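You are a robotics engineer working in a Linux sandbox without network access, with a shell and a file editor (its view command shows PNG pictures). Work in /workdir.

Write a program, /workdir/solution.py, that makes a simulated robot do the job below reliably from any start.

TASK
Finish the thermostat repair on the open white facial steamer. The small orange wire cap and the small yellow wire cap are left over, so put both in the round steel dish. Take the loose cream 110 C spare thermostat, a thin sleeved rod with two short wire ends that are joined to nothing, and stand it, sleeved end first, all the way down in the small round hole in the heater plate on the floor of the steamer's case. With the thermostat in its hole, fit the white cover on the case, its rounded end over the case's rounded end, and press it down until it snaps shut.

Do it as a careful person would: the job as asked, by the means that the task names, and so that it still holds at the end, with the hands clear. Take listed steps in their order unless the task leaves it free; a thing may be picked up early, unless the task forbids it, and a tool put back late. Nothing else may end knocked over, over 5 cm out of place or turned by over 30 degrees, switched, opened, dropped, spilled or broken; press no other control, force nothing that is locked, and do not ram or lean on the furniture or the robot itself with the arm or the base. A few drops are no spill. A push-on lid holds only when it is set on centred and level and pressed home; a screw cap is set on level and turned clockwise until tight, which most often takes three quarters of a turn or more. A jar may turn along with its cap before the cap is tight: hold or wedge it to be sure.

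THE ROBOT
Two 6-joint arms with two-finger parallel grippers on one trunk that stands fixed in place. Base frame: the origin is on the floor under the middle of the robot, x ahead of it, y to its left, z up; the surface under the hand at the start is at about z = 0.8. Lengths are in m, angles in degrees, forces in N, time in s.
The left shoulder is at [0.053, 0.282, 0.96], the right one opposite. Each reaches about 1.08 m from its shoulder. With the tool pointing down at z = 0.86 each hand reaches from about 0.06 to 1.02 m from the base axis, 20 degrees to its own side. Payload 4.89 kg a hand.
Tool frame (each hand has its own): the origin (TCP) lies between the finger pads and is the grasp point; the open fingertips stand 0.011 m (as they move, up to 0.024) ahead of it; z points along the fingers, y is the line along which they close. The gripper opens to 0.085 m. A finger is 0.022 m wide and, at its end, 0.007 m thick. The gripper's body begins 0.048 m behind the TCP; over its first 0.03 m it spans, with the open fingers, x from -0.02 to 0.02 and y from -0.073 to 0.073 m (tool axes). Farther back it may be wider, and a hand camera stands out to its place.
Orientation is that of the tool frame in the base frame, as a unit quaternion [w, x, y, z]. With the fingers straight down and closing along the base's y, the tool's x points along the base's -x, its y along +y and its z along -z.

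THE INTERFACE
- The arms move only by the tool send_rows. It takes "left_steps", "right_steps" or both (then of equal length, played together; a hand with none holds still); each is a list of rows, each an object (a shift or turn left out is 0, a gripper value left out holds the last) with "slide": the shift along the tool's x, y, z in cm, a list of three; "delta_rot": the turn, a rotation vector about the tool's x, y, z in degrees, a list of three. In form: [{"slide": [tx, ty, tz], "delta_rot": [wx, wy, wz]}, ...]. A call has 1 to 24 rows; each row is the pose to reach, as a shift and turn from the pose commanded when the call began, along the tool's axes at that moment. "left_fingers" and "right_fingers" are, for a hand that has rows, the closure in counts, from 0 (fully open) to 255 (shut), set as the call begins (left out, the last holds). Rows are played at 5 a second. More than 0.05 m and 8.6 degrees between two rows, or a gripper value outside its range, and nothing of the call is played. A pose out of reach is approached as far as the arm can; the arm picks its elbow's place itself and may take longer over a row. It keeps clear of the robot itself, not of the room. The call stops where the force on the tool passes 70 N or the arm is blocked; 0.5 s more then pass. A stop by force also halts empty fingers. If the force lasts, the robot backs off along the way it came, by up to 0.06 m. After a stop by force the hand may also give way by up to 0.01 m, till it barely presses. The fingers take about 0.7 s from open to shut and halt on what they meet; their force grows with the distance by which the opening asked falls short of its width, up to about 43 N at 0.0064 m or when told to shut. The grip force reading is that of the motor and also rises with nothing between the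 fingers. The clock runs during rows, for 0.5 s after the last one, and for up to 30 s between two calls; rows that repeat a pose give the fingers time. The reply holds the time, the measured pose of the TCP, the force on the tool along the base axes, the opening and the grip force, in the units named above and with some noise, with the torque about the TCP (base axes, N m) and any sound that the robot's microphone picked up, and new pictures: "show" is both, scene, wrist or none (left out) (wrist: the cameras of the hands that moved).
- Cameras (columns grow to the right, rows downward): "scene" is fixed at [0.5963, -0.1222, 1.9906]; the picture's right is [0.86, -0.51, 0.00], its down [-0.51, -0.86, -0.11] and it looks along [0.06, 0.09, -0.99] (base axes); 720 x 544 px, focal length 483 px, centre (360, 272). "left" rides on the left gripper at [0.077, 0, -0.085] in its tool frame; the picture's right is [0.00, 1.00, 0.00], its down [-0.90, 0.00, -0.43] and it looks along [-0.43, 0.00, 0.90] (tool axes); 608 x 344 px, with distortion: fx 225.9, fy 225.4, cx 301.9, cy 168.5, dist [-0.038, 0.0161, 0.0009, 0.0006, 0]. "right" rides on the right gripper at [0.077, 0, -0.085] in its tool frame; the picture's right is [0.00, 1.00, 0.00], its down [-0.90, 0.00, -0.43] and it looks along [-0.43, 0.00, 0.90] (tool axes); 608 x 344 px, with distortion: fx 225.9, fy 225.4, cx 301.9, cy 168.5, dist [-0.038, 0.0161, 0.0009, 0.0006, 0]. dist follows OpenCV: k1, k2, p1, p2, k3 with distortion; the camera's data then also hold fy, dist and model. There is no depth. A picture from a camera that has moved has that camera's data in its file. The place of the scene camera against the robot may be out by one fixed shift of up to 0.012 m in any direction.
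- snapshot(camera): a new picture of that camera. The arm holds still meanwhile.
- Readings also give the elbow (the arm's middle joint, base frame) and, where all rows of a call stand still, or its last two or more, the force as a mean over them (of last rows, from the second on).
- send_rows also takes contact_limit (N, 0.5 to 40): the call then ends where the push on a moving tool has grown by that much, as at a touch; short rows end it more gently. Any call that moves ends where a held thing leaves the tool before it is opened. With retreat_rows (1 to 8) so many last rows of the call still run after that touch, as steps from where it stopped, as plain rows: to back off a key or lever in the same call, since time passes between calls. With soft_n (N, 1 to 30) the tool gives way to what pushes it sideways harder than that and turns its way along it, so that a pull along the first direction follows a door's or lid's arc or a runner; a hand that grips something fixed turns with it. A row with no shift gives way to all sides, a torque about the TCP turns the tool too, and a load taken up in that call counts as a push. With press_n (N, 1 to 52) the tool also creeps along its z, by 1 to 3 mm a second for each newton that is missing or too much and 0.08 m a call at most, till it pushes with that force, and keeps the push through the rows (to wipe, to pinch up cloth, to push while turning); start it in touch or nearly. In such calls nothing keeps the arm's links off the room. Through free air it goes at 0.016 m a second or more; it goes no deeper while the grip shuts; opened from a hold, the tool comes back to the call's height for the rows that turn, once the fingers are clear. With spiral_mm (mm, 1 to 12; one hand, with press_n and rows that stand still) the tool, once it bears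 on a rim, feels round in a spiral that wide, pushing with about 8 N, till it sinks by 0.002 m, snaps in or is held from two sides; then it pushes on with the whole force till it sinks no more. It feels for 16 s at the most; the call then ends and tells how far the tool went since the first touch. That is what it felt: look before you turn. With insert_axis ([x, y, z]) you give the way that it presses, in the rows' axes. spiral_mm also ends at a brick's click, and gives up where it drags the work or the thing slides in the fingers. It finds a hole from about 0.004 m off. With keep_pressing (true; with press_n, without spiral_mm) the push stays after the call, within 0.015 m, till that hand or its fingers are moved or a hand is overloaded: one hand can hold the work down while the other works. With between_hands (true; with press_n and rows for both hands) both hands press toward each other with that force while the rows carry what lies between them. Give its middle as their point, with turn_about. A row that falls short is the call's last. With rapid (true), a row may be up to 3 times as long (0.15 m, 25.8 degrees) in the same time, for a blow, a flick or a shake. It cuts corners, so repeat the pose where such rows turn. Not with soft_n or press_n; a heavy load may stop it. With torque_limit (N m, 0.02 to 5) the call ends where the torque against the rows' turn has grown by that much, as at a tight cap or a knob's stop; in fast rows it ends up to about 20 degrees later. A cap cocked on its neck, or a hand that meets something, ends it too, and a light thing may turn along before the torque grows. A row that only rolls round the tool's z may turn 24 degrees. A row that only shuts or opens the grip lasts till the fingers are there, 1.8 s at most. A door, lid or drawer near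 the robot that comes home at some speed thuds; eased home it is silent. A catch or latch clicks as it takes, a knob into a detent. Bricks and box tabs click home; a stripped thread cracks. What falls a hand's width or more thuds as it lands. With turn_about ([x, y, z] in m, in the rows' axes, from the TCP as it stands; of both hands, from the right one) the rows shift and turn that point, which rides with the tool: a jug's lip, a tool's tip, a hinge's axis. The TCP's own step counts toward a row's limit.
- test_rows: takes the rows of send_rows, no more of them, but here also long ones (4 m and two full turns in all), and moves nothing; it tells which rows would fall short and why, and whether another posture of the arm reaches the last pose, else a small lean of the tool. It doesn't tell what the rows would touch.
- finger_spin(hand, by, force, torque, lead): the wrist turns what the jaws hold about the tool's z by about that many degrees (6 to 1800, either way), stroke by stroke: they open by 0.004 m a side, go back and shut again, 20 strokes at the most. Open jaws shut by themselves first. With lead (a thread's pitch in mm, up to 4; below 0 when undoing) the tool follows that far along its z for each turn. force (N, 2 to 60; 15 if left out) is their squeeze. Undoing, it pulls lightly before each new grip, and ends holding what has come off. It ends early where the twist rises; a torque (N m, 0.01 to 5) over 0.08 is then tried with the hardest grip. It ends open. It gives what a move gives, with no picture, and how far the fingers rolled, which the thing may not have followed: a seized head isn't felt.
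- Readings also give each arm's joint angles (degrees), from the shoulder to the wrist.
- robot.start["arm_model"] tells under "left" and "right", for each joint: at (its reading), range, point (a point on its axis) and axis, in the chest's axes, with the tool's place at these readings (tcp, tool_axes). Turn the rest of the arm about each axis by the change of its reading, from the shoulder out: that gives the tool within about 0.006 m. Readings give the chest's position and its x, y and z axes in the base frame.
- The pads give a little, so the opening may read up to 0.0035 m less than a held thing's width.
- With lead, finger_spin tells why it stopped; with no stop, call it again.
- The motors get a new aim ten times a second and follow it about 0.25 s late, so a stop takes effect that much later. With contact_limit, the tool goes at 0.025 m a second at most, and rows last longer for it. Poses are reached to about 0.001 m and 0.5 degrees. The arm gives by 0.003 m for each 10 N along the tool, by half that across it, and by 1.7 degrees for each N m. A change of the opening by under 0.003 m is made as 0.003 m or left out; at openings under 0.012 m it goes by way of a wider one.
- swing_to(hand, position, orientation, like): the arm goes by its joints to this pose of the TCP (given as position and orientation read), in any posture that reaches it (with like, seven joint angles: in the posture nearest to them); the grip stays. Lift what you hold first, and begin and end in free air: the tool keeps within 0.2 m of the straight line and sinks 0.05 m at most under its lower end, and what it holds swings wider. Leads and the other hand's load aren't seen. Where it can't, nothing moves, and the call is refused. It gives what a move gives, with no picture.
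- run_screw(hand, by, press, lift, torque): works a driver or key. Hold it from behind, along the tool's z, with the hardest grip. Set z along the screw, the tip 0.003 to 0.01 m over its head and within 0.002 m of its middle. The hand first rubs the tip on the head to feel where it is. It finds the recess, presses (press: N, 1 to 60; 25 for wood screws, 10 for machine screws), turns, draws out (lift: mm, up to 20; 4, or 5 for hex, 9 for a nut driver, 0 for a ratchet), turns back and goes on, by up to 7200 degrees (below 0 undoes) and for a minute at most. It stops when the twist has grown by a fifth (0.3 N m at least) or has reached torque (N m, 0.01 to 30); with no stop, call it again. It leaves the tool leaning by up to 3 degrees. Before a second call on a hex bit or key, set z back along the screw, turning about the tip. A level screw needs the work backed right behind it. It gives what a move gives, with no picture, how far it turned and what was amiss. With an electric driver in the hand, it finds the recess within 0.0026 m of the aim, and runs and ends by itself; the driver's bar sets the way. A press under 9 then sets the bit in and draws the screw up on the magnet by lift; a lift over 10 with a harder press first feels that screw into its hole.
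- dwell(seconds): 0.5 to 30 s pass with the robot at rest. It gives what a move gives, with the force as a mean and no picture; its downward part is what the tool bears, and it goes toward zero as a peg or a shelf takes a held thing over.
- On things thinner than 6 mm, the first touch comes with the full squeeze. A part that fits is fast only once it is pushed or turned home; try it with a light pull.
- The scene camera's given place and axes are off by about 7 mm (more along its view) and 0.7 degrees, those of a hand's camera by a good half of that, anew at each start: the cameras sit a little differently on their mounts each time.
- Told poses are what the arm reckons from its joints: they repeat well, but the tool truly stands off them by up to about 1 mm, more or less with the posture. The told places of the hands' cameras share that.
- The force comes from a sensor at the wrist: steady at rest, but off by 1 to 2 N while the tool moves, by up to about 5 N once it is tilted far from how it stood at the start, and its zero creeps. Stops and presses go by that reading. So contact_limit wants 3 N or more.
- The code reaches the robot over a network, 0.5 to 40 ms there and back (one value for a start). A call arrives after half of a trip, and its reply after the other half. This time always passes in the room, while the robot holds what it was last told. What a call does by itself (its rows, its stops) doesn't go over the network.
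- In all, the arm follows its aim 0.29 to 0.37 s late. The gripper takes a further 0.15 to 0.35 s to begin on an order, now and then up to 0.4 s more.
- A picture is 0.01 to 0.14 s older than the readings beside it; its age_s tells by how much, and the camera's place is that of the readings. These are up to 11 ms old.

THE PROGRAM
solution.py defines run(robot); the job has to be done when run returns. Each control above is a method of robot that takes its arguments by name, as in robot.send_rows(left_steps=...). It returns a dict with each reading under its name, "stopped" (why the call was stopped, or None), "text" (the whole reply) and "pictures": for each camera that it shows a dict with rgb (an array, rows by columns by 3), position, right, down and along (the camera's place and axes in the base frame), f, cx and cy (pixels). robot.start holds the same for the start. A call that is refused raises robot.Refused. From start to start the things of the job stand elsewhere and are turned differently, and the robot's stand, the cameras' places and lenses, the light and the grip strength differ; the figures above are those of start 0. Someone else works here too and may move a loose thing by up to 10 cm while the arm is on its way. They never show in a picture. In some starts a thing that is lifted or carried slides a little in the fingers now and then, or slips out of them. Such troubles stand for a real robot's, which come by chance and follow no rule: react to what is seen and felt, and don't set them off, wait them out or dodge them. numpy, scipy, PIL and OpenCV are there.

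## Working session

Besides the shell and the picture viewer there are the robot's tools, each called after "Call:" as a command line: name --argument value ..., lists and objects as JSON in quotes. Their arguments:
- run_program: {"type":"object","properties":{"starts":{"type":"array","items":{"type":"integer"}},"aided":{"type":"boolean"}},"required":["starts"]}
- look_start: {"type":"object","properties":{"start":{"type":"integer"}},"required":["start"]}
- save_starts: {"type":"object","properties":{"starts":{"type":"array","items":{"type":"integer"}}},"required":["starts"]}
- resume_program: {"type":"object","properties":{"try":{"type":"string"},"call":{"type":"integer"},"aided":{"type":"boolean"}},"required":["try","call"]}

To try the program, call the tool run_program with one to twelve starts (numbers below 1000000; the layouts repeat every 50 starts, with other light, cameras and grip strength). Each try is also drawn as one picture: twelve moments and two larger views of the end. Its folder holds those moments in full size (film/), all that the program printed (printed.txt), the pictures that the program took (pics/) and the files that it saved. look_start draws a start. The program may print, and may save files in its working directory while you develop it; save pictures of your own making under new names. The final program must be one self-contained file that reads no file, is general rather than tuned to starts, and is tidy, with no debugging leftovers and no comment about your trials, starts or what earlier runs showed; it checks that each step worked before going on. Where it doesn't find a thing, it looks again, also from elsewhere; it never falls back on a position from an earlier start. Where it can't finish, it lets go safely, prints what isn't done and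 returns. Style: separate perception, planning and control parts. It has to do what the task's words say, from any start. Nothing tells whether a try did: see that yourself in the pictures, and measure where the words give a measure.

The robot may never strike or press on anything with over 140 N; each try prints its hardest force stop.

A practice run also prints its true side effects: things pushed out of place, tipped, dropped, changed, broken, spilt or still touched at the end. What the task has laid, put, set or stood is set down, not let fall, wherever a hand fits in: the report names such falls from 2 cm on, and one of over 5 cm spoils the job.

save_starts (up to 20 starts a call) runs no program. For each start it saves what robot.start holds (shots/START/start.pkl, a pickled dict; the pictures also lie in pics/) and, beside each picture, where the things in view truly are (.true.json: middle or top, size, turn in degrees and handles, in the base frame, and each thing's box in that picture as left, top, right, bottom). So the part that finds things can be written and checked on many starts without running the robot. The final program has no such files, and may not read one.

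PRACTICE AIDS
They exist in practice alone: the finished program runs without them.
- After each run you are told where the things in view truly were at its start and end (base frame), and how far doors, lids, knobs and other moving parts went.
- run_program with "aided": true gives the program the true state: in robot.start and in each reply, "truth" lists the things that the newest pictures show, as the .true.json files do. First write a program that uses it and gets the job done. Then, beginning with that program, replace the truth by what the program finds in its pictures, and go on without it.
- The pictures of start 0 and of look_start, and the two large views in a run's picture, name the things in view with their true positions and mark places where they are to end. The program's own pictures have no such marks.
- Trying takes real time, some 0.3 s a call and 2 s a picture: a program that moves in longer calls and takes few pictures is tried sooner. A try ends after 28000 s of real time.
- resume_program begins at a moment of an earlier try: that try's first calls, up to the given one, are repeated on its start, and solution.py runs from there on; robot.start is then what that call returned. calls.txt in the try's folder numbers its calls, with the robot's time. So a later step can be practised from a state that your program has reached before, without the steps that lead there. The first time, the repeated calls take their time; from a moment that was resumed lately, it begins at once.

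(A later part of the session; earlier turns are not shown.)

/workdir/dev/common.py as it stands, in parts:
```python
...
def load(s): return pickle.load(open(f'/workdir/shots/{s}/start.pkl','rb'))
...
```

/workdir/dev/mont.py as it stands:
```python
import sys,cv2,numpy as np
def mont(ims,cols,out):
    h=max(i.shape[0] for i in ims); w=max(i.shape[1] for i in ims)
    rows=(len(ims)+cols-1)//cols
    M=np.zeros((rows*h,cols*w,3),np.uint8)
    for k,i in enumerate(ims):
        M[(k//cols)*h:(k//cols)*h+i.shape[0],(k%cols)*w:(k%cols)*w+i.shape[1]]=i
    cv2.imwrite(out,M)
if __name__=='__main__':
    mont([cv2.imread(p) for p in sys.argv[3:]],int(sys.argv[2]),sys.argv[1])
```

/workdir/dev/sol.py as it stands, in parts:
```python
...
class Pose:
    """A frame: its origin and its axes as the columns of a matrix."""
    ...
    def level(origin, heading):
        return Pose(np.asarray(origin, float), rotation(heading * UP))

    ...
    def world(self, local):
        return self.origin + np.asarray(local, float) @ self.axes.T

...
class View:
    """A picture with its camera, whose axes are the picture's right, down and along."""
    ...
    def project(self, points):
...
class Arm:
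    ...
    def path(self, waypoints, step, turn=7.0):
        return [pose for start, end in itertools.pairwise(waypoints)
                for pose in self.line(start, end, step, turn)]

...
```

Call:
run_program --starts '[103,106,107,108,109,110,112,113,114,115,116,154]'

```text
start 103: the program ran to its end; ended at 455 s after 305 calls; force stops 0; side effects: none; picture: runs/042_start103/film.png
truly, at the start (base frame, m): wire cap middle [0.894, 0.266, 0.81], turned 96.0 degrees; steel parts dish middle [0.261, 0.147, 0.821], turned 4.0 degrees; wire cap middle [0.902, 0.227, 0.81], turned 79.0 degrees; spare thermostat middle [0.401, -0.2, 0.804], turned 90.0 degrees; facial steamer middle [0.645, -0.058, 0.875], turned -90.0 degrees; steam nozzle middle [0.645, -0.3, 0.87], turned to 0.0 degrees (shut 0.0, open 90.0); arm set screw middle [0.641, -0.092, 0.886], turned to 0.0 degrees (shut 0.0, open 540.0); insulating tape middle [0.65, 0.285, 0.814], turned 50.0 degrees; front strap screw middle [0.621, -0.098, 0.86], turned to 0.0 degrees (shut 0.0, open 540.0); red wire splice middle [0.655, -0.048, 0.882], turned 106.0 degrees; heat knob middle [0.545, -0.074, 0.889], turned to 35.0 degrees (shut -35.0, open 35.0); blackened fuse middle [0.62, 0.42, 0.803], turned -11.0 degrees; wired thermostat middle [0.596, -0.082, 0.844], turned 177.0 degrees; thermostat lead middle [0.614, -0.054, 0.861]; red wire middle [0.646, -0.01, 0.884]; steamer cord middle [0.543, 0.441, 0.807]
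truly, at the end (base frame, m): wire cap middle [0.269, 0.161, 0.819], turned 59.0 degrees; steel parts dish middle [0.261, 0.147, 0.821], turned 4.0 degrees; wire cap middle [0.252, 0.131, 0.819], turned 59.0 degrees; facial steamer middle [0.645, -0.058, 0.875], turned -90.0 degrees; pliers middle [0.559, -0.568, 0.808], turned -15.0 degrees; steamer cord middle [0.543, 0.441, 0.807]; insulation offcut middle [0.55, -0.4, 0.802], turned 30.0 degrees; insulation offcut middle [0.595, -0.445, 0.802], turned 110.0 degrees; fuse tester middle [0.63, 0.63, 0.818], turned -90.0 degrees
truly, parts that move: steam nozzle turns from 0 (shut) to 90 (open) degrees: 0 at the start, 0 to 0 on the way, 0 at the end; arm set screw turns from 0 (shut) to 540 (open) degrees: 0 at the start, 0 to 0 on the way, 0 at the end; front strap screw turns from 0 (shut) to 540 (open) degrees: 0 at the start, 0 to 0 on the way, 0 at the end; heat knob turns from -35 (shut) to 35 (open) degrees: 35 at the start, 35 to 35 on the way, 35 at the end; steamer power switch turns from -25 (shut) to 25 (open) degrees: -25 at the start, -25 to -25 on the way, -25 at the end; fuse test button slides from 0 (shut) to 2 (open) mm: -0 at the start, -0 to -0 on the way, -0 at the end; breaker test button slides from 0 (shut) to 2 (open) mm: -0 at the start, -0 to -0 on the way, -0 at the end; outlet breaker turns from -25 (shut) to 25 (open) degrees: 25 at the start, 25 to 25 on the way, 25 at the end
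Done: find the open steamer.
Done: put both wire caps in the dish.
Done: stand the spare thermostat in the hole.
[443 p44]    ! left None snap [0.6445, -0.0706, 0.9923] h-179.66 0.0000
Done: fit the cover and snap it shut.

start 106: the program ran to its end; ended at 418 s after 289 calls; force stops 0; side effects: none; picture: runs/042_start106/film.png
truly, at the start (base frame, m): wire cap middle [0.894, 0.316, 0.81], turned 96.0 degrees; steel parts dish middle [0.343, 0.065, 0.821], turned 101.0 degrees; wire cap middle [0.902, 0.277, 0.81], turned 79.0 degrees; spare thermostat middle [0.401, -0.15, 0.804], turned 90.0 degrees; heater hole top [0.673, 0.01, 0.819], turned -90.0 degrees; facial steamer middle [0.645, -0.008, 0.875], turned -90.0 degrees; white switch lead middle [0.605, 0.063, 0.9]; white lamp lead middle [0.619, 0.076, 0.881]; steam nozzle middle [0.645, -0.25, 0.87], turned to 0.0 degrees (shut 0.0, open 90.0); steamer power switch middle [0.542, 0.031, 0.884], turned to -25.0 degrees (shut -25.0, open 25.0); red wire middle [0.646, 0.04, 0.884]; blue wire middle [0.661, 0.064, 0.871]; heat knob middle [0.545, -0.024, 0.889], turned to 35.0 degrees (shut -35.0, open 35.0); brown wire middle [0.619, 0.055, 0.851]; heater wire middle [0.662, 0.048, 0.857]; red wire splice middle [0.655, 0.002, 0.882], turned 106.0 degrees
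truly, at the end (base frame, m): wire cap middle [0.352, 0.079, 0.819], turned 55.0 degrees; steel parts dish middle [0.343, 0.065, 0.821], turned 101.0 degrees; wire cap middle [0.334, 0.051, 0.819], turned 56.0 degrees; facial steamer middle [0.645, -0.008, 0.875], turned -90.0 degrees; pliers middle [0.559, -0.518, 0.808], turned -15.0 degrees; steamer cord middle [0.543, 0.491, 0.807]; fuse test button middle [0.594, 0.68, 0.831], slid to -0.0 (shut 0.0, open 0.002); blackened fuse middle [0.62, 0.47, 0.803], turned -11.0 degrees; fuse tester middle [0.63, 0.68, 0.818], turned -90.0 degrees; insulation offcut middle [0.55, -0.35, 0.802], turned 30.0 degrees
truly, parts that move: steam nozzle turns from 0 (shut) to 90 (open) degrees: 0 at the start, 0 to 0 on the way, 0 at the end; steamer power switch turns from -25 (shut) to 25 (open) degrees: -25 at the start, -25 to -25 on the way, -25 at the end; heat knob turns from -35 (shut) to 35 (open) degrees: 35 at the start, 35 to 35 on the way, 35 at the end; fuse test button slides from 0 (shut) to 2 (open) mm: -0 at the start, -0 to -0 on the way, -0 at the end; breaker test button slides from 0 (shut) to 2 (open) mm: -0 at the start, -0 to -0 on the way, -0 at the end; outlet breaker turns from -25 (shut) to 25 (open) degrees: 25 at the start, 25 to 25 on the way, 25 at the end; arm set screw turns from 0 (shut) to 540 (open) degrees: 0 at the start, 0 to 0 on the way, 0 at the end; front strap screw turns from 0 (shut) to 540 (open) degrees: 0 at the start, 0 to 0 on the way, 0 at the end
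Done: find the open steamer.
Done: put both wire caps in the dish.
Done: stand the spare thermostat in the hole.
[409 p47]    ! left None snap [0.6451, -0.0187, 0.9919] h-179.77 0.0000
Done: fit the cover and snap it shut.

start 107: the program ran to its end; ended at 455 s after 301 calls; force stops 0; side effects: none; picture: runs/042_start107/film.png
truly, at the start (base frame, m): wire cap middle [0.894, 0.316, 0.81], turned 96.0 degrees; steel parts dish middle [0.294, 0.169, 0.821], turned 167.0 degrees; wire cap middle [0.902, 0.277, 0.81], turned 79.0 degrees; spare thermostat middle [0.401, -0.15, 0.804], turned 90.0 degrees; heater hole top [0.673, 0.01, 0.819], turned -90.0 degrees; facial steamer middle [0.645, -0.008, 0.875], turned -90.0 degrees; steam nozzle middle [0.645, -0.25, 0.87], turned to 0.0 degrees (shut 0.0, open 90.0); white switch lead middle [0.605, 0.063, 0.9]; white lamp lead middle [0.619, 0.076, 0.881]; insulating tape middle [0.65, 0.335, 0.814], turned 50.0 degrees; arm set screw middle [0.641, -0.042, 0.886], turned to 0.0 degrees (shut 0.0, open 540.0); steamer power switch middle [0.542, 0.031, 0.884], turned to -25.0 degrees (shut -25.0, open 25.0); blue wire middle [0.661, 0.064, 0.871]; red wire middle [0.646, 0.04, 0.884]; insulation offcut middle [0.55, -0.35, 0.802], turned 30.0 degrees; insulation offcut middle [0.595, -0.395, 0.802], turned 110.0 degrees
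truly, at the end (base frame, m): wire cap middle [0.301, 0.184, 0.819], turned 66.0 degrees; steel parts dish middle [0.294, 0.169, 0.821], turned 167.0 degrees; wire cap middle [0.288, 0.153, 0.819], turned 66.0 degrees; facial steamer middle [0.645, -0.008, 0.875], turned -90.0 degrees; pliers middle [0.559, -0.518, 0.808], turned -15.0 degrees; steamer cord middle [0.543, 0.491, 0.807]; fuse test button middle [0.594, 0.68, 0.831], slid to -0.0 (shut 0.0, open 0.002); blackened fuse middle [0.62, 0.47, 0.803], turned -11.0 degrees; fuse tester middle [0.63, 0.68, 0.818], turned -90.0 degrees; insulation offcut middle [0.55, -0.35, 0.802], turned 30.0 degrees
truly, parts that move: steam nozzle turns from 0 (shut) to 90 (open) degrees: 0 at the start, 0 to 0 on the way, 0 at the end; arm set screw turns from 0 (shut) to 540 (open) degrees: 0 at the start, 0 to 0 on the way, 0 at the end; steamer power switch turns from -25 (shut) to 25 (open) degrees: -25 at the start, -25 to -25 on the way, -25 at the end; front strap screw turns from 0 (shut) to 540 (open) degrees: 0 at the start, 0 to 0 on the way, 0 at the end; heat knob turns from -35 (shut) to 35 (open) degrees: 35 at the start, 35 to 35 on the way, 35 at the end; soldering station dial turns from 0 (shut) to 270 (open) degrees: 0 at the start, 0 to 0 on the way, 0 at the end; fuse test button slides from 0 (shut) to 2 (open) mm: -0 at the start, -0 to -0 on the way, -0 at the end; breaker test button slides from 0 (shut) to 2 (open) mm: -0 at the start, -0 to -0 on the way, -0 at the end
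Done: find the open steamer.
Done: put both wire caps in the dish.
Done: stand the spare thermostat in the hole.
[443 p47]    ! left None snap [0.6446, -0.0185, 0.9918] h-179.77 0.0000
Done: fit the cover and snap it shut.

start 108: the program ran to its end; ended at 621 s after 398 calls; force stops 0; side effects: none; picture: runs/042_start108/film.png
truly, at the start (base frame, m): wire cap middle [0.894, 0.316, 0.81], turned 96.0 degrees; steel parts dish middle [0.297, 0.054, 0.821], turned -36.0 degrees; wire cap middle [0.902, 0.277, 0.81], turned 79.0 degrees; spare thermostat middle [0.401, -0.15, 0.804], turned 90.0 degrees; heater hole top [0.673, 0.01, 0.819], turned -90.0 degrees; facial steamer middle [0.645, -0.008, 0.875], turned -90.0 degrees; white switch lead middle [0.605, 0.063, 0.9]; white lamp lead middle [0.619, 0.076, 0.881]; blue wire middle [0.661, 0.064, 0.871]; red wire middle [0.646, 0.04, 0.884]; steamer power switch middle [0.542, 0.031, 0.884], turned to -25.0 degrees (shut -25.0, open 25.0); brown wire middle [0.619, 0.055, 0.851]; heater wire middle [0.662, 0.048, 0.857]; insulating tape middle [0.705, 0.195, 0.814], turned -70.0 degrees; red wire splice middle [0.655, 0.002, 0.882], turned 106.0 degrees; insulating tape middle [0.65, 0.335, 0.814], turned 50.0 degrees
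truly, at the end (base frame, m): wire cap middle [0.308, 0.067, 0.819], turned 51.0 degrees; steel parts dish middle [0.297, 0.054, 0.821], turned -36.0 degrees; wire cap middle [0.287, 0.04, 0.819], turned 51.0 degrees; facial steamer middle [0.645, -0.007, 0.875], turned -90.0 degrees; pliers middle [0.559, -0.518, 0.808], turned -15.0 degrees; steamer cord middle [0.543, 0.491, 0.807]; blackened fuse middle [0.62, 0.47, 0.803], turned -11.0 degrees; insulation offcut middle [0.55, -0.35, 0.802], turned 30.0 degrees
truly, parts that move: steamer power switch turns from -25 (shut) to 25 (open) degrees: -25 at the start, -25 to -25 on the way, -25 at the end; steam nozzle turns from 0 (shut) to 90 (open) degrees: 0 at the start, 0 to 0 on the way, 0 at the end; heat knob turns from -35 (shut) to 35 (open) degrees: 35 at the start, 35 to 35 on the way, 35 at the end; arm set screw turns from 0 (shut) to 540 (open) degrees: 0 at the start, 0 to 0 on the way, 0 at the end; front strap screw turns from 0 (shut) to 540 (open) degrees: 0 at the start, 0 to 0 on the way, 0 at the end; fuse test button slides from 0 (shut) to 2 (open) mm: -0 at the start, -0 to -0 on the way, -0 at the end; breaker test button slides from 0 (shut) to 2 (open) mm: -0 at the start, -0 to -0 on the way, -0 at the end; outlet breaker turns from -25 (shut) to 25 (open) degrees: 25 at the start, 25 to 25 on the way, 25 at the end
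Done: find the open steamer.
Done: put both wire caps in the dish.
Done: stand the spare thermostat in the hole.
[348 p42]    ! right stopped in row 19 (right hand): the held thing left the tool; the commanded pose is now the measured one None [0.8171, -0.2208, 0.8316] h92.03 0.0000
Trouble: the cover slipped out of the right hand.
Trouble: the right hand met something.
Trouble: the right hand met something.
[609 p56]    ! left None snap [0.6451, -0.0192, 0.9927] h180.00 0.0000
Done: fit the cover and snap it shut.

start 109: the program ran to its end; ended at 455 s after 308 calls; force stops 0; side effects: none; picture: runs/042_start109/film.png
truly, at the start (base frame, m): wire cap middle [0.894, 0.316, 0.81], turned 96.0 degrees; steel parts dish middle [0.322, 0.059, 0.821], turned 137.0 degrees; wire cap middle [0.902, 0.277, 0.81], turned 79.0 degrees; spare thermostat middle [0.401, -0.15, 0.804], turned 90.0 degrees; heater hole top [0.673, 0.01, 0.819], turned -90.0 degrees; facial steamer middle [0.645, -0.008, 0.875], turned -90.0 degrees; insulating tape middle [0.65, 0.335, 0.814], turned 50.0 degrees; insulating tape middle [0.705, 0.195, 0.814], turned -70.0 degrees; steam nozzle middle [0.645, -0.25, 0.87], turned to 0.0 degrees (shut 0.0, open 90.0); blackened fuse middle [0.62, 0.47, 0.803], turned -11.0 degrees; heat knob middle [0.545, -0.024, 0.889], turned to 35.0 degrees (shut -35.0, open 35.0); white lamp lead middle [0.619, 0.076, 0.881]; white switch lead middle [0.605, 0.063, 0.9]; arm set screw middle [0.641, -0.042, 0.886], turned to 0.0 degrees (shut 0.0, open 540.0); blue wire middle [0.661, 0.064, 0.871]; steamer cord middle [0.543, 0.491, 0.807]
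truly, at the end (base frame, m): wire cap middle [0.332, 0.071, 0.819], turned 53.0 degrees; steel parts dish middle [0.322, 0.059, 0.821], turned 137.0 degrees; wire cap middle [0.312, 0.044, 0.819], turned 53.0 degrees; facial steamer middle [0.645, -0.008, 0.875], turned -90.0 degrees; pliers middle [0.559, -0.518, 0.808], turned -15.0 degrees; steamer cord middle [0.544, 0.491, 0.807]; blackened fuse middle [0.62, 0.47, 0.803], turned -11.0 degrees; insulation offcut middle [0.55, -0.35, 0.802], turned 30.0 degrees
truly, parts that move: steam nozzle turns from 0 (shut) to 90 (open) degrees: 0 at the start, 0 to 0 on the way, 0 at the end; heat knob turns from -35 (shut) to 35 (open) degrees: 35 at the start, 35 to 35 on the way, 35 at the end; arm set screw turns from 0 (shut) to 540 (open) degrees: 0 at the start, 0 to 0 on the way, 0 at the end; front strap screw turns from 0 (shut) to 540 (open) degrees: 0 at the start, 0 to 0 on the way, 0 at the end; steamer power switch turns from -25 (shut) to 25 (open) degrees: -25 at the start, -25 to -25 on the way, -25 at the end; fuse test button slides from 0 (shut) to 2 (open) mm: -0 at the start, -0 to -0 on the way, -0 at the end; breaker test button slides from 0 (shut) to 2 (open) mm: -0 at the start, -0 to -0 on the way, -0 at the end; outlet breaker turns from -25 (shut) to 25 (open) degrees: 25 at the start, 25 to 25 on the way, 25 at the end
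Done: find the open steamer.
Done: put both wire caps in the dish.
Done: stand the spare thermostat in the hole.
[445 p47]    ! left None snap [0.6449, -0.0206, 0.9926] h-180.00 0.0000
Done: fit the cover and snap it shut.

start 110: the program ran to its end; ended at 439 s after 303 calls; force stops 0; side effects: none; picture: runs/042_start110/film.png
truly, at the start (base frame, m): wire cap middle [0.894, 0.316, 0.81], turned 96.0 degrees; steel parts dish middle [0.336, 0.283, 0.821], turned -67.0 degrees; wire cap middle [0.902, 0.277, 0.81], turned 79.0 degrees; spare thermostat middle [0.401, -0.15, 0.804], turned 90.0 degrees; heater hole top [0.673, 0.01, 0.819], turned -90.0 degrees; facial steamer middle [0.645, -0.008, 0.875], turned -90.0 degrees; steam nozzle middle [0.645, -0.25, 0.87], turned to 0.0 degrees (shut 0.0, open 90.0); heat knob middle [0.545, -0.024, 0.889], turned to 35.0 degrees (shut -35.0, open 35.0); wired thermostat middle [0.596, -0.032, 0.844], turned 177.0 degrees; steamer power switch middle [0.542, 0.031, 0.884], turned to -25.0 degrees (shut -25.0, open 25.0); thermostat lead middle [0.614, -0.004, 0.861]; red wire splice middle [0.655, 0.002, 0.882], turned 106.0 degrees; white lamp lead middle [0.619, 0.076, 0.881]; insulation offcut middle [0.595, -0.395, 0.802], turned 110.0 degrees; red wire middle [0.646, 0.04, 0.884]; thermostat lead middle [0.599, 0.02, 0.842]
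truly, at the end (base frame, m): wire cap middle [0.336, 0.3, 0.819], turned 90.0 degrees; steel parts dish middle [0.336, 0.283, 0.821], turned -67.0 degrees; wire cap middle [0.336, 0.266, 0.819], turned 89.0 degrees; facial steamer middle [0.645, -0.008, 0.875], turned -90.0 degrees; steamer cord middle [0.543, 0.491, 0.807]; pliers middle [0.559, -0.518, 0.808], turned -15.0 degrees; fuse test button middle [0.594, 0.68, 0.831], slid to -0.0 (shut 0.0, open 0.002); blackened fuse middle [0.62, 0.47, 0.803], turned -11.0 degrees; fuse tester middle [0.63, 0.68, 0.818], turned -90.0 degrees; insulation offcut middle [0.55, -0.35, 0.802], turned 30.0 degrees
truly, parts that move: steam nozzle turns from 0 (shut) to 90 (open) degrees: 0 at the start, 0 to 0 on the way, 0 at the end; heat knob turns from -35 (shut) to 35 (open) degrees: 35 at the start, 35 to 35 on the way, 35 at the end; steamer power switch turns from -25 (shut) to 25 (open) degrees: -25 at the start, -25 to -25 on the way, -25 at the end; fuse test button slides from 0 (shut) to 2 (open) mm: -0 at the start, -0 to -0 on the way, -0 at the end; breaker test button slides from 0 (shut) to 2 (open) mm: -0 at the start, -0 to -0 on the way, -0 at the end; outlet breaker turns from -25 (shut) to 25 (open) degrees: 25 at the start, 25 to 25 on the way, 25 at the end; arm set screw turns from 0 (shut) to 540 (open) degrees: 0 at the start, 0 to 0 on the way, 0 at the end; rear strap screw turns from 0 (shut) to 540 (open) degrees: 0 at the start, 0 to 0 on the way, 0 at the end
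Done: find the open steamer.
Done: put both wire caps in the dish.
Done: stand the spare thermostat in the hole.
[430 p49]    ! left None snap [0.6452, -0.0196, 0.992] h-179.88 0.0000
Done: fit the cover and snap it shut.

start 112: the program ran to its end; ended at 437 s after 289 calls; force stops 0; side effects: none; picture: runs/042_start112/film.png
truly, at the start (base frame, m): wire cap middle [0.894, 0.366, 0.81], turned 96.0 degrees; steel parts dish middle [0.341, 0.254, 0.821], turned -75.0 degrees; wire cap middle [0.902, 0.327, 0.81], turned 79.0 degrees; spare thermostat middle [0.401, -0.1, 0.804], turned 90.0 degrees; heater hole top [0.673, 0.06, 0.819], turned -90.0 degrees; facial steamer middle [0.645, 0.042, 0.875], turned -90.0 degrees; insulating tape middle [0.65, 0.385, 0.814], turned 50.0 degrees; heat knob middle [0.545, 0.026, 0.889], turned to 35.0 degrees (shut -35.0, open 35.0); insulating tape middle [0.705, 0.245, 0.814], turned -70.0 degrees; blue wire middle [0.661, 0.114, 0.871]; red wire middle [0.646, 0.09, 0.884]; steamer power switch middle [0.542, 0.081, 0.884], turned to -25.0 degrees (shut -25.0, open 25.0); brown wire middle [0.619, 0.105, 0.851]; heater wire middle [0.663, 0.098, 0.857]; arm set screw middle [0.641, 0.008, 0.886], turned to 0.0 degrees (shut 0.0, open 540.0); blackened fuse middle [0.62, 0.52, 0.803], turned -11.0 degrees
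truly, at the end (base frame, m): wire cap middle [0.339, 0.238, 0.819], turned 84.0 degrees; steel parts dish middle [0.341, 0.254, 0.821], turned -75.0 degrees; wire cap middle [0.343, 0.272, 0.819], turned 84.0 degrees; facial steamer middle [0.645, 0.042, 0.875], turned -90.0 degrees; steamer cord middle [0.544, 0.541, 0.807]; pliers middle [0.559, -0.468, 0.808], turned -15.0 degrees; fuse test button middle [0.594, 0.73, 0.831], slid to -0.0 (shut 0.0, open 0.002); blackened fuse middle [0.62, 0.52, 0.803], turned -11.0 degrees
truly, parts that move: heat knob turns from -35 (shut) to 35 (open) degrees: 35 at the start, 35 to 35 on the way, 35 at the end; steamer power switch turns from -25 (shut) to 25 (open) degrees: -25 at the start, -25 to -25 on the way, -25 at the end; arm set screw turns from 0 (shut) to 540 (open) degrees: 0 at the start, 0 to 0 on the way, 0 at the end; steam nozzle turns from 0 (shut) to 90 (open) degrees: 0 at the start, 0 to 0 on the way, 0 at the end; front strap screw turns from 0 (shut) to 540 (open) degrees: 0 at the start, 0 to 0 on the way, 0 at the end; fuse test button slides from 0 (shut) to 2 (open) mm: -0 at the start, -0 to -0 on the way, -0 at the end; breaker test button slides from 0 (shut) to 2 (open) mm: -0 at the start, -0 to -0 on the way, -0 at the end; work lamp switch turns from -25 (shut) to 25 (open) degrees: 25 at the start, 25 to 25 on the way, 25 at the end
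Done: find the open steamer.
Done: put both wire caps in the dish.
Done: stand the spare thermostat in the hole.
[426 p44]    ! left None snap [0.6452, 0.0313, 0.9925] h179.77 0.0000
Done: fit the cover and snap it shut.

start 113: the program ran to its end; ended at 442 s after 297 calls; force stops 0; side effects: none; picture: runs/042_start113/film.png
truly, at the start (base frame, m): wire cap middle [0.894, 0.316, 0.81], turned 96.0 degrees; steel parts dish middle [0.316, 0.144, 0.821], turned 97.0 degrees; wire cap middle [0.902, 0.277, 0.81], turned 79.0 degrees; spare thermostat middle [0.401, -0.15, 0.804], turned 90.0 degrees; heater hole top [0.673, 0.01, 0.819], turned -90.0 degrees; facial steamer middle [0.645, -0.008, 0.875], turned -90.0 degrees; steam nozzle middle [0.645, -0.25, 0.87], turned to 0.0 degrees (shut 0.0, open 90.0); heat knob middle [0.545, -0.024, 0.889], turned to 35.0 degrees (shut -35.0, open 35.0); wired thermostat middle [0.596, -0.032, 0.844], turned 177.0 degrees; steamer power switch middle [0.542, 0.031, 0.884], turned to -25.0 degrees (shut -25.0, open 25.0); thermostat lead middle [0.614, -0.004, 0.861]; red wire splice middle [0.655, 0.002, 0.882], turned 106.0 degrees; fuse test button middle [0.594, 0.68, 0.831], slid to -0.0 (shut 0.0, open 0.002); red wire middle [0.646, 0.04, 0.884]; thermostat lead middle [0.599, 0.02, 0.842]; brown wire splice middle [0.619, 0.015, 0.842], turned 16.0 degrees
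truly, at the end (base frame, m): wire cap middle [0.309, 0.127, 0.819], turned 63.0 degrees; steel parts dish middle [0.316, 0.144, 0.821], turned 97.0 degrees; wire cap middle [0.324, 0.157, 0.819], turned 64.0 degrees; facial steamer middle [0.645, -0.008, 0.875], turned -90.0 degrees; pliers middle [0.559, -0.518, 0.808], turned -15.0 degrees; steamer cord middle [0.544, 0.491, 0.807]; fuse test button middle [0.594, 0.68, 0.831], slid to -0.0 (shut 0.0, open 0.002); blackened fuse middle [0.62, 0.47, 0.803], turned -11.0 degrees; fuse tester middle [0.63, 0.68, 0.818], turned -90.0 degrees; insulation offcut middle [0.55, -0.35, 0.802], turned 30.0 degrees
truly, parts that move: steam nozzle turns from 0 (shut) to 90 (open) degrees: 0 at the start, 0 to 0 on the way, 0 at the end; heat knob turns from -35 (shut) to 35 (open) degrees: 35 at the start, 35 to 35 on the way, 35 at the end; steamer power switch turns from -25 (shut) to 25 (open) degrees: -25 at the start, -25 to -25 on the way, -25 at the end; fuse test button slides from 0 (shut) to 2 (open) mm: -0 at the start, -0 to -0 on the way, -0 at the end; breaker test button slides from 0 (shut) to 2 (open) mm: -0 at the start, -0 to -0 on the way, -0 at the end; outlet breaker turns from -25 (shut) to 25 (open) degrees: 25 at the start, 25 to 25 on the way, 25 at the end; arm set screw turns from 0 (shut) to 540 (open) degrees: 0 at the start, 0 to 0 on the way, 0 at the end; front strap screw turns from 0 (shut) to 540 (open) degrees: 0 at the start, 0 to 0 on the way, 0 at the end
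Done: find the open steamer.
Done: put both wire caps in the dish.
Done: stand the spare thermostat in the hole.
[430 p47]    ! left None snap [0.6458, -0.0194, 0.9921] h179.77 0.0000
Done: fit the cover and snap it shut.

start 114: the program ran to its end; ended at 437 s after 297 calls; force stops 0; side effects: none; picture: runs/042_start114/film.png
truly, at the start (base frame, m): wire cap middle [0.894, 0.366, 0.81], turned 96.0 degrees; steel parts dish middle [0.289, 0.325, 0.821], turned 146.0 degrees; wire cap middle [0.902, 0.327, 0.81], turned 79.0 degrees; spare thermostat middle [0.401, -0.1, 0.804], turned 90.0 degrees; facial steamer middle [0.645, 0.042, 0.875], turned -90.0 degrees; white switch lead middle [0.605, 0.113, 0.9]; white lamp lead middle [0.619, 0.126, 0.881]; red wire middle [0.646, 0.09, 0.884]; blue wire middle [0.661, 0.114, 0.871]; steamer power switch middle [0.542, 0.081, 0.884], turned to -25.0 degrees (shut -25.0, open 25.0); steam nozzle middle [0.645, -0.2, 0.87], turned to 0.0 degrees (shut 0.0, open 90.0); brown wire middle [0.619, 0.105, 0.851]; heater wire middle [0.663, 0.098, 0.857]; insulating tape middle [0.705, 0.245, 0.814], turned -70.0 degrees; insulating tape middle [0.65, 0.385, 0.814], turned 50.0 degrees; red wire splice middle [0.655, 0.052, 0.882], turned 106.0 degrees
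truly, at the end (base frame, m): wire cap middle [0.292, 0.308, 0.819], turned 100.0 degrees; steel parts dish middle [0.289, 0.325, 0.821], turned 146.0 degrees; wire cap middle [0.286, 0.341, 0.819], turned 100.0 degrees; facial steamer middle [0.645, 0.042, 0.875], turned -90.0 degrees; steamer cord middle [0.543, 0.541, 0.807]; pliers middle [0.559, -0.468, 0.808], turned -15.0 degrees; fuse test button middle [0.594, 0.73, 0.831], slid to -0.0 (shut 0.0, open 0.002); blackened fuse middle [0.62, 0.52, 0.803], turned -11.0 degrees
truly, parts that move: steamer power switch turns from -25 (shut) to 25 (open) degrees: -25 at the start, -25 to -25 on the way, -25 at the end; steam nozzle turns from 0 (shut) to 90 (open) degrees: 0 at the start, 0 to 0 on the way, 0 at the end; heat knob turns from -35 (shut) to 35 (open) degrees: 35 at the start, 35 to 35 on the way, 35 at the end; arm set screw turns from 0 (shut) to 540 (open) degrees: 0 at the start, 0 to 0 on the way, 0 at the end; fuse test button slides from 0 (shut) to 2 (open) mm: -0 at the start, -0 to -0 on the way, -0 at the end; breaker test button slides from 0 (shut) to 2 (open) mm: -0 at the start, -0 to -0 on the way, -0 at the end; work lamp switch turns from -25 (shut) to 25 (open) degrees: 25 at the start, 25 to 25 on the way, 25 at the end; rear strap screw turns from 0 (shut) to 540 (open) degrees: 0 at the start, 0 to 0 on the way, 0 at the end
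Done: find the open steamer.
Done: put both wire caps in the dish.
Done: stand the spare thermostat in the hole.
[426 p44]    ! left None snap [0.6447, 0.0309, 0.9924] h179.77 0.0000
Done: fit the cover and snap it shut.

start 115: the program ran to its end; ended at 437 s after 301 calls; force stops 0; side effects: none; picture: runs/042_start115/film.png
truly, at the start (base frame, m): wire cap middle [0.894, 0.316, 0.81], turned 96.0 degrees; steel parts dish middle [0.3, 0.078, 0.821], turned -130.0 degrees; wire cap middle [0.902, 0.277, 0.81], turned 79.0 degrees; spare thermostat middle [0.401, -0.15, 0.804], turned 90.0 degrees; heater hole top [0.673, 0.01, 0.819], turned -90.0 degrees; facial steamer middle [0.645, -0.008, 0.875], turned -90.0 degrees; steam nozzle middle [0.645, -0.25, 0.87], turned to 0.0 degrees (shut 0.0, open 90.0); fuse test button middle [0.594, 0.68, 0.831], slid to -0.0 (shut 0.0, open 0.002); heat knob middle [0.545, -0.024, 0.889], turned to 35.0 degrees (shut -35.0, open 35.0); steamer cord middle [0.543, 0.491, 0.807]; fuse tester middle [0.63, 0.68, 0.818], turned -90.0 degrees; steamer power switch middle [0.542, 0.031, 0.884], turned to -25.0 degrees (shut -25.0, open 25.0); wired thermostat middle [0.596, -0.032, 0.844], turned 177.0 degrees; red wire splice middle [0.655, 0.002, 0.882], turned 106.0 degrees; thermostat lead middle [0.614, -0.004, 0.861]; white switch lead middle [0.605, 0.063, 0.9]
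truly, at the end (base frame, m): wire cap middle [0.31, 0.09, 0.819], turned 54.0 degrees; steel parts dish middle [0.3, 0.078, 0.821], turned -130.0 degrees; wire cap middle [0.29, 0.063, 0.819], turned 54.0 degrees; facial steamer middle [0.645, -0.008, 0.875], turned -90.0 degrees; pliers middle [0.559, -0.518, 0.808], turned -15.0 degrees; steamer cord middle [0.543, 0.491, 0.807]; fuse test button middle [0.594, 0.68, 0.831], slid to -0.0 (shut 0.0, open 0.002); blackened fuse middle [0.62, 0.47, 0.803], turned -11.0 degrees; fuse tester middle [0.63, 0.68, 0.818], turned -90.0 degrees; insulation offcut middle [0.55, -0.35, 0.802], turned 30.0 degrees
truly, parts that move: steam nozzle turns from 0 (shut) to 90 (open) degrees: 0 at the start, 0 to 0 on the way, 0 at the end; fuse test button slides from 0 (shut) to 2 (open) mm: -0 at the start, -0 to -0 on the way, -0 at the end; heat knob turns from -35 (shut) to 35 (open) degrees: 35 at the start, 35 to 35 on the way, 35 at the end; steamer power switch turns from -25 (shut) to 25 (open) degrees: -25 at the start, -25 to -25 on the way, -25 at the end; breaker test button slides from 0 (shut) to 2 (open) mm: -0 at the start, -0 to -0 on the way, -0 at the end; outlet breaker turns from -25 (shut) to 25 (open) degrees: 25 at the start, 25 to 25 on the way, 25 at the end; arm set screw turns from 0 (shut) to 540 (open) degrees: 0 at the start, 0 to 0 on the way, 0 at the end; front strap screw turns from 0 (shut) to 540 (open) degrees: 0 at the start, 0 to 0 on the way, 0 at the end
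Done: find the open steamer.
Done: put both wire caps in the dish.
Done: stand the spare thermostat in the hole.
[426 p47]    ! left None snap [0.6448, -0.0207, 0.9925] h179.77 0.0000
Done: fit the cover and snap it shut.

start 116: the program ran to its end; ended at 443 s after 288 calls; force stops 0; side effects: none; picture: runs/042_start116/film.png
truly, at the start (base frame, m): wire cap middle [0.944, 0.266, 0.81], turned 96.0 degrees; steel parts dish middle [0.319, 0.163, 0.821], turned 68.0 degrees; wire cap middle [0.952, 0.227, 0.81], turned 79.0 degrees; spare thermostat middle [0.451, -0.2, 0.804], turned 90.0 degrees; heater hole top [0.723, -0.04, 0.819], turned -90.0 degrees; facial steamer middle [0.695, -0.058, 0.875], turned -90.0 degrees; heat knob middle [0.595, -0.074, 0.889], turned to 35.0 degrees (shut -35.0, open 35.0); steam nozzle middle [0.695, -0.3, 0.87], turned to 0.0 degrees (shut 0.0, open 90.0); steamer power switch middle [0.592, -0.019, 0.884], turned to -25.0 degrees (shut -25.0, open 25.0); wired thermostat middle [0.646, -0.082, 0.844], turned 177.0 degrees; thermostat lead middle [0.664, -0.054, 0.861]; red wire splice middle [0.705, -0.048, 0.882], turned 106.0 degrees; thermostat lead middle [0.649, -0.03, 0.842]; red wire middle [0.696, -0.01, 0.884]; blue wire middle [0.711, 0.014, 0.871]; insulating tape middle [0.7, 0.285, 0.814], turned 50.0 degrees
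truly, at the end (base frame, m): wire cap middle [0.324, 0.179, 0.819], turned 67.0 degrees; steel parts dish middle [0.319, 0.163, 0.821], turned 68.0 degrees; wire cap middle [0.31, 0.149, 0.819], turned 67.0 degrees; facial steamer middle [0.695, -0.058, 0.875], turned -90.0 degrees; pliers middle [0.609, -0.568, 0.808], turned -15.0 degrees; steamer cord middle [0.593, 0.441, 0.807]
truly, parts that move: heat knob turns from -35 (shut) to 35 (open) degrees: 35 at the start, 35 to 35 on the way, 35 at the end; steam nozzle turns from 0 (shut) to 90 (open) degrees: 0 at the start, 0 to 0 on the way, 0 at the end; steamer power switch turns from -25 (shut) to 25 (open) degrees: -25 at the start, -25 to -25 on the way, -25 at the end; fuse test button slides from 0 (shut) to 2 (open) mm: -0 at the start, -0 to -0 on the way, -0 at the end; breaker test button slides from 0 (shut) to 2 (open) mm: -0 at the start, -0 to -0 on the way, -0 at the end; outlet breaker turns from -25 (shut) to 25 (open) degrees: 25 at the start, 25 to 25 on the way, 25 at the end; arm set screw turns from 0 (shut) to 540 (open) degrees: 0 at the start, 0 to 0 on the way, 0 at the end; work lamp switch turns from -25 (shut) to 25 (open) degrees: 25 at the start, 25 to 25 on the way, 25 at the end
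Done: find the open steamer.
Done: put both wire caps in the dish.
Done: stand the spare thermostat in the hole.
[434 p44]    ! left None snap [0.696, -0.069, 0.9931] h-179.89 0.0000
Done: fit the cover and snap it shut.

start 154: the program ran to its end; ended at 535 s after 356 calls; force stops 0; side effects: none; picture: runs/042_start154/film.png
truly, at the start (base frame, m): wire cap middle [0.894, 0.416, 0.81], turned 96.0 degrees; steel parts dish middle [0.341, 0.13, 0.821], turned 152.0 degrees; wire cap middle [0.902, 0.377, 0.81], turned 79.0 degrees; spare thermostat middle [0.401, -0.05, 0.804], turned 90.0 degrees; heater hole top [0.673, 0.11, 0.819], turned -90.0 degrees; facial steamer middle [0.645, 0.092, 0.875], turned -90.0 degrees; steam nozzle middle [0.645, -0.15, 0.87], turned to 0.0 degrees (shut 0.0, open 90.0); insulation offcut middle [0.55, -0.25, 0.802], turned 30.0 degrees; insulation offcut middle [0.595, -0.295, 0.802], turned 110.0 degrees; arm set screw middle [0.641, 0.058, 0.886], turned to 0.0 degrees (shut 0.0, open 540.0); heat knob middle [0.546, 0.076, 0.889], turned to 35.0 degrees (shut -35.0, open 35.0); white switch lead middle [0.605, 0.163, 0.9]; insulating tape middle [0.65, 0.435, 0.814], turned 50.0 degrees; wired thermostat middle [0.596, 0.068, 0.844], turned 177.0 degrees; pliers middle [0.559, -0.418, 0.808], turned -15.0 degrees; white lamp lead middle [0.619, 0.176, 0.881]
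truly, at the end (base frame, m): wire cap middle [0.348, 0.145, 0.819], turned 63.0 degrees; steel parts dish middle [0.341, 0.13, 0.821], turned 152.0 degrees; wire cap middle [0.333, 0.114, 0.819], turned 63.0 degrees; facial steamer middle [0.645, 0.092, 0.875], turned -90.0 degrees; steamer cord middle [0.544, 0.591, 0.807]; pliers middle [0.559, -0.418, 0.808], turned -15.0 degrees
truly, parts that move: steam nozzle turns from 0 (shut) to 90 (open) degrees: 0 at the start, 0 to 0 on the way, 0 at the end; arm set screw turns from 0 (shut) to 540 (open) degrees: 0 at the start, 0 to 0 on the way, 0 at the end; heat knob turns from -35 (shut) to 35 (open) degrees: 35 at the start, 35 to 35 on the way, 35 at the end; steamer power switch turns from -25 (shut) to 25 (open) degrees: -25 at the start, -25 to -25 on the way, -25 at the end; work lamp switch turns from -25 (shut) to 25 (open) degrees: 25 at the start, 25 to 25 on the way, 25 at the end; rear strap screw turns from 0 (shut) to 540 (open) degrees: 0 at the start, 0 to 0 on the way, 0 at the end; front strap screw turns from 0 (shut) to 540 (open) degrees: 0 at the start, 0 to 0 on the way, 0 at the end; nose plate screw turns from 0 (shut) to 540 (open) degrees: 0 at the start, 0 to 0 on the way, 0 at the end
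Done: find the open steamer.
Done: put both wire caps in the dish.
Done: stand the spare thermostat in the hole.
[324 p39]    ! right stopped in row 19 (right hand): the held thing left the tool; the commanded pose is now the measured one None [0.817, -0.1176, 0.8315] h91.95 0.0000
Trouble: the cover slipped out of the right hand.
[373 p42]    ! right stopped in row 18 (right hand): the held thing left the tool; the commanded pose is now the measured one None [0.8146, -0.0512, 0.8316] h91.78 0.0000
Trouble: the cover slipped out of the right hand.
[526 p50]    ! left None snap [0.6462, 0.079, 0.9924] h179.65 0.0000
Done: fit the cover and snap it shut.
```

```bash
cd /workdir; for s in 108 154; do echo == $s; sed -n '/Done: stand/,/staged/p' runs/042_start$s/log.txt | cut -c1-150 | grep -v "share\|dark\| off \|steamer"; done; for d in runs/042_*; do echo -n "${d#*start}: "; grep "depth" $d/log.txt | awk '{printf "%s ", $NF}'; grep "plain\| top " $d/log.txt | awk '{printf "%s=%s ", $3,$NF}'; grep " seat " $d/log.txt | awk '{printf "seat=%s ", $NF}'; grep " rod " $d/log.txt | cut -d' ' -f4- | tr '\n' ' '; echo; done
```

```text
== 108
Done: stand the spare thermostat in the hole.
[308 p41] found cover [0.8525, -0.4272, 0.809] h98.05
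[321 p42] close cover [0.8527, -0.4271, 0.809] h97.93
[337 p42] bench [0.8358, -0.3042, 0.8248] h97.54
[341 p42] gripped [0.8368, -0.3125, 0.8257] h97.54 0.0101
[348 p42]    ! right stopped in row 19 (right hand): the held thing left the tool; the commanded pose is now the measured one None [0.8171, -0.2208, 0
Trouble: the cover slipped out of the right hand.
[375 p45] close cover [0.8232, -0.3575, 0.809] h92.78
[388 p45] bench [0.8173, -0.2334, 0.8249] h92.76
[392 p45] gripped [0.8177, -0.2417, 0.8251] h92.76 0.0101
Trouble: the right hand met something.
[429 p48] close cover [0.8186, -0.2614, 0.809] h92.24
[448 p48] bench [0.8143, -0.1385, 0.825] h92.19
[452 p48] gripped [0.8136, -0.1461, 0.8252] h92.19 0.0101
Trouble: the right hand met something.
[484 p51] close cover [0.8187, -0.2584, 0.809] h92.24
[502 p51] bench [0.8143, -0.135, 0.8249] h92.27
[506 p51] gripped [0.8142, -0.1428, 0.8254] h92.27 0.0101
[513 p51] slid [0.8127, -0.0857, 0.8304] h92.19 0.0101
[530 p53] staged [0.8169, -0.2024, 0.809] h92.29 [0.8166, -0.2034, 0.812] h92.23 [-0.  -1.7 -0.1] 
== 154
Done: stand the spare thermostat in the hole.
[285 p38] found cover [0.8525, -0.3268, 0.809] h98.00
[297 p39] close cover [0.8519, -0.3261, 0.809] h98.01
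[313 p39] bench [0.8347, -0.2034, 0.8242] h97.87
[317 p39] gripped [0.8352, -0.2113, 0.8244] h97.87 0.0099
[324 p39]    ! right stopped in row 19 (right hand): the held thing left the tool; the commanded pose is now the measured one None [0.817, -0.1176, 0.
Trouble: the cover slipped out of the right hand.
[350 p42] close cover [0.8213, -0.2542, 0.809] h92.35
[363 p42] bench [0.8165, -0.1304, 0.8241] h92.43
[367 p42] gripped [0.8169, -0.1383, 0.8244] h92.43 0.0099
[373 p42]    ! right stopped in row 18 (right hand): the held thing left the tool; the commanded pose is now the measured one None [0.8146, -0.0512, 0
Trouble: the cover slipped out of the right hand.
[399 p45] close cover [0.8186, -0.1862, 0.809] h91.92
[412 p45] bench [0.8156, -0.0619, 0.8241] h92.11
[417 p45] gripped [0.8155, -0.0703, 0.8241] h91.62 0.0099
[432 p45] slid [0.8124, 0.0121, 0.8293] h91.78 0.0099
[450 p47] staged [0.8159, -0.1052, 0.809] h91.95 [0.8167, -0.1068, 0.8144] h92.02 [ 0.  -2.2  0.1] 
103: 0.0005 0.0320 plain=0.2708 top=0.0000 seat=0.0017 [0.0053, -0.0, 0.0498] h90.58 0.8867 [0. 0. 0.] 
106: 0.0321 plain=0.0393 top=-0.0004 seat=0.0015 [0.0055, -0.0, 0.0483] h-90.23 0.8804 [0. 0. 0.] 
107: 0.0219 0.0322 plain=0.0604 top=-0.0004 seat=0.0009 [0.0049, -0.0001, 0.0495] h90.15 0.8889 [0. 0. 0.] 
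108: -0.0012 0.0305 plain=0.1936 top=0.0005 seat=0.0017 [0.0053, 0.0, 0.0494] h90.35 0.8865 [0. 0. 0.] 
109: 0.0313 plain=0.1983 top=0.0003 seat=0.0019 [0.0061, 0.0, 0.0486] h90.03 0.8879 [0. 0. 0.] 
110: 0.0321 plain=0.0071 top=-0.0003 seat=0.0012 [0.0057, 0.0, 0.0502] h86.81 0.8394 [0. 0. 0.] 
112: 0.0315 plain=0.0799 top=0.0016 seat=0.0011 [0.0052, -0.0, 0.049] h89.80 0.9037 [0. 0. 0.] 
113: 0.0316 plain=0.1926 top=0.0041 seat=0.0025 [0.006, 0.0, 0.0498] h90.36 0.8914 [0. 0. 0.] 
114: 0.0005 0.0028 0.0235 0.0321 plain=0.1477 top=0.0001 seat=0.0010 [0.0065, 0.0, 0.0498] h90.42 0.8832 [0. 0. 0.] 
115: 0.0308 plain=-0.1110 top=0.0004 seat=0.0012 [0.0061, 0.0, 0.0486] h90.01 0.8899 [0. 0. 0.] 
116: 0.0318 plain=0.1834 top=0.0007 seat=0.0008 [0.0057, 0.0, 0.0494] h-180.00 0.8589 [-0. -0. -1.] 
154: 0.0313 plain=0.3738 top=0.0003 seat=0.0010 [0.0073, 0.0, 0.0495] h-92.92 0.8933 [0. 0. 0.] 
```

```bash
cd /workdir && cat > dev/holes.py <<'EOF'
import sys,glob,re,pickle,cv2,numpy as np
sys.path.insert(0,'/workdir/dev')
from mont import mont
import sol
ims=[]
for d in sorted(glob.glob(f'/workdir/runs/{sys.argv[1]}_*')):
    log=open(d+'/log.txt').read()
    m=list(re.finditer(r'p(\d+)\] close steamer \[([^\]]*)\] h(\S+)\n[^\n]*plain',log))
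    if not m: continue
    n,o,h=m[-1].groups(); p=pickle.load(open(f'{d}/p{n}.pkl','rb'))
    case=sol.Pose.level(eval(o),float(h))
    v=sol.View(p['rgb'],p['free'],sol.Pose(*p['camera']),p['lens'],p['dist'])
    u,w=v.project(case.world(sol.HOLE)).astype(int)
    im=cv2.resize(p['rgb'][max(0,w-25):w+25,u-30:u+30,::-1],None,fx=3.5,fy=3.5,interpolation=cv2.INTER_CUBIC)
    im=(255*(im/255.)**0.6).astype(np.uint8); cv2.putText(im,d.split('start')[1],(4,14),0,0.5,(0,255,0),1); ims.append(im)
mont(ims,6,'/workdir/view/a.png')
EOF
python3 dev/holes.py 042
```

```text
(no output)
```

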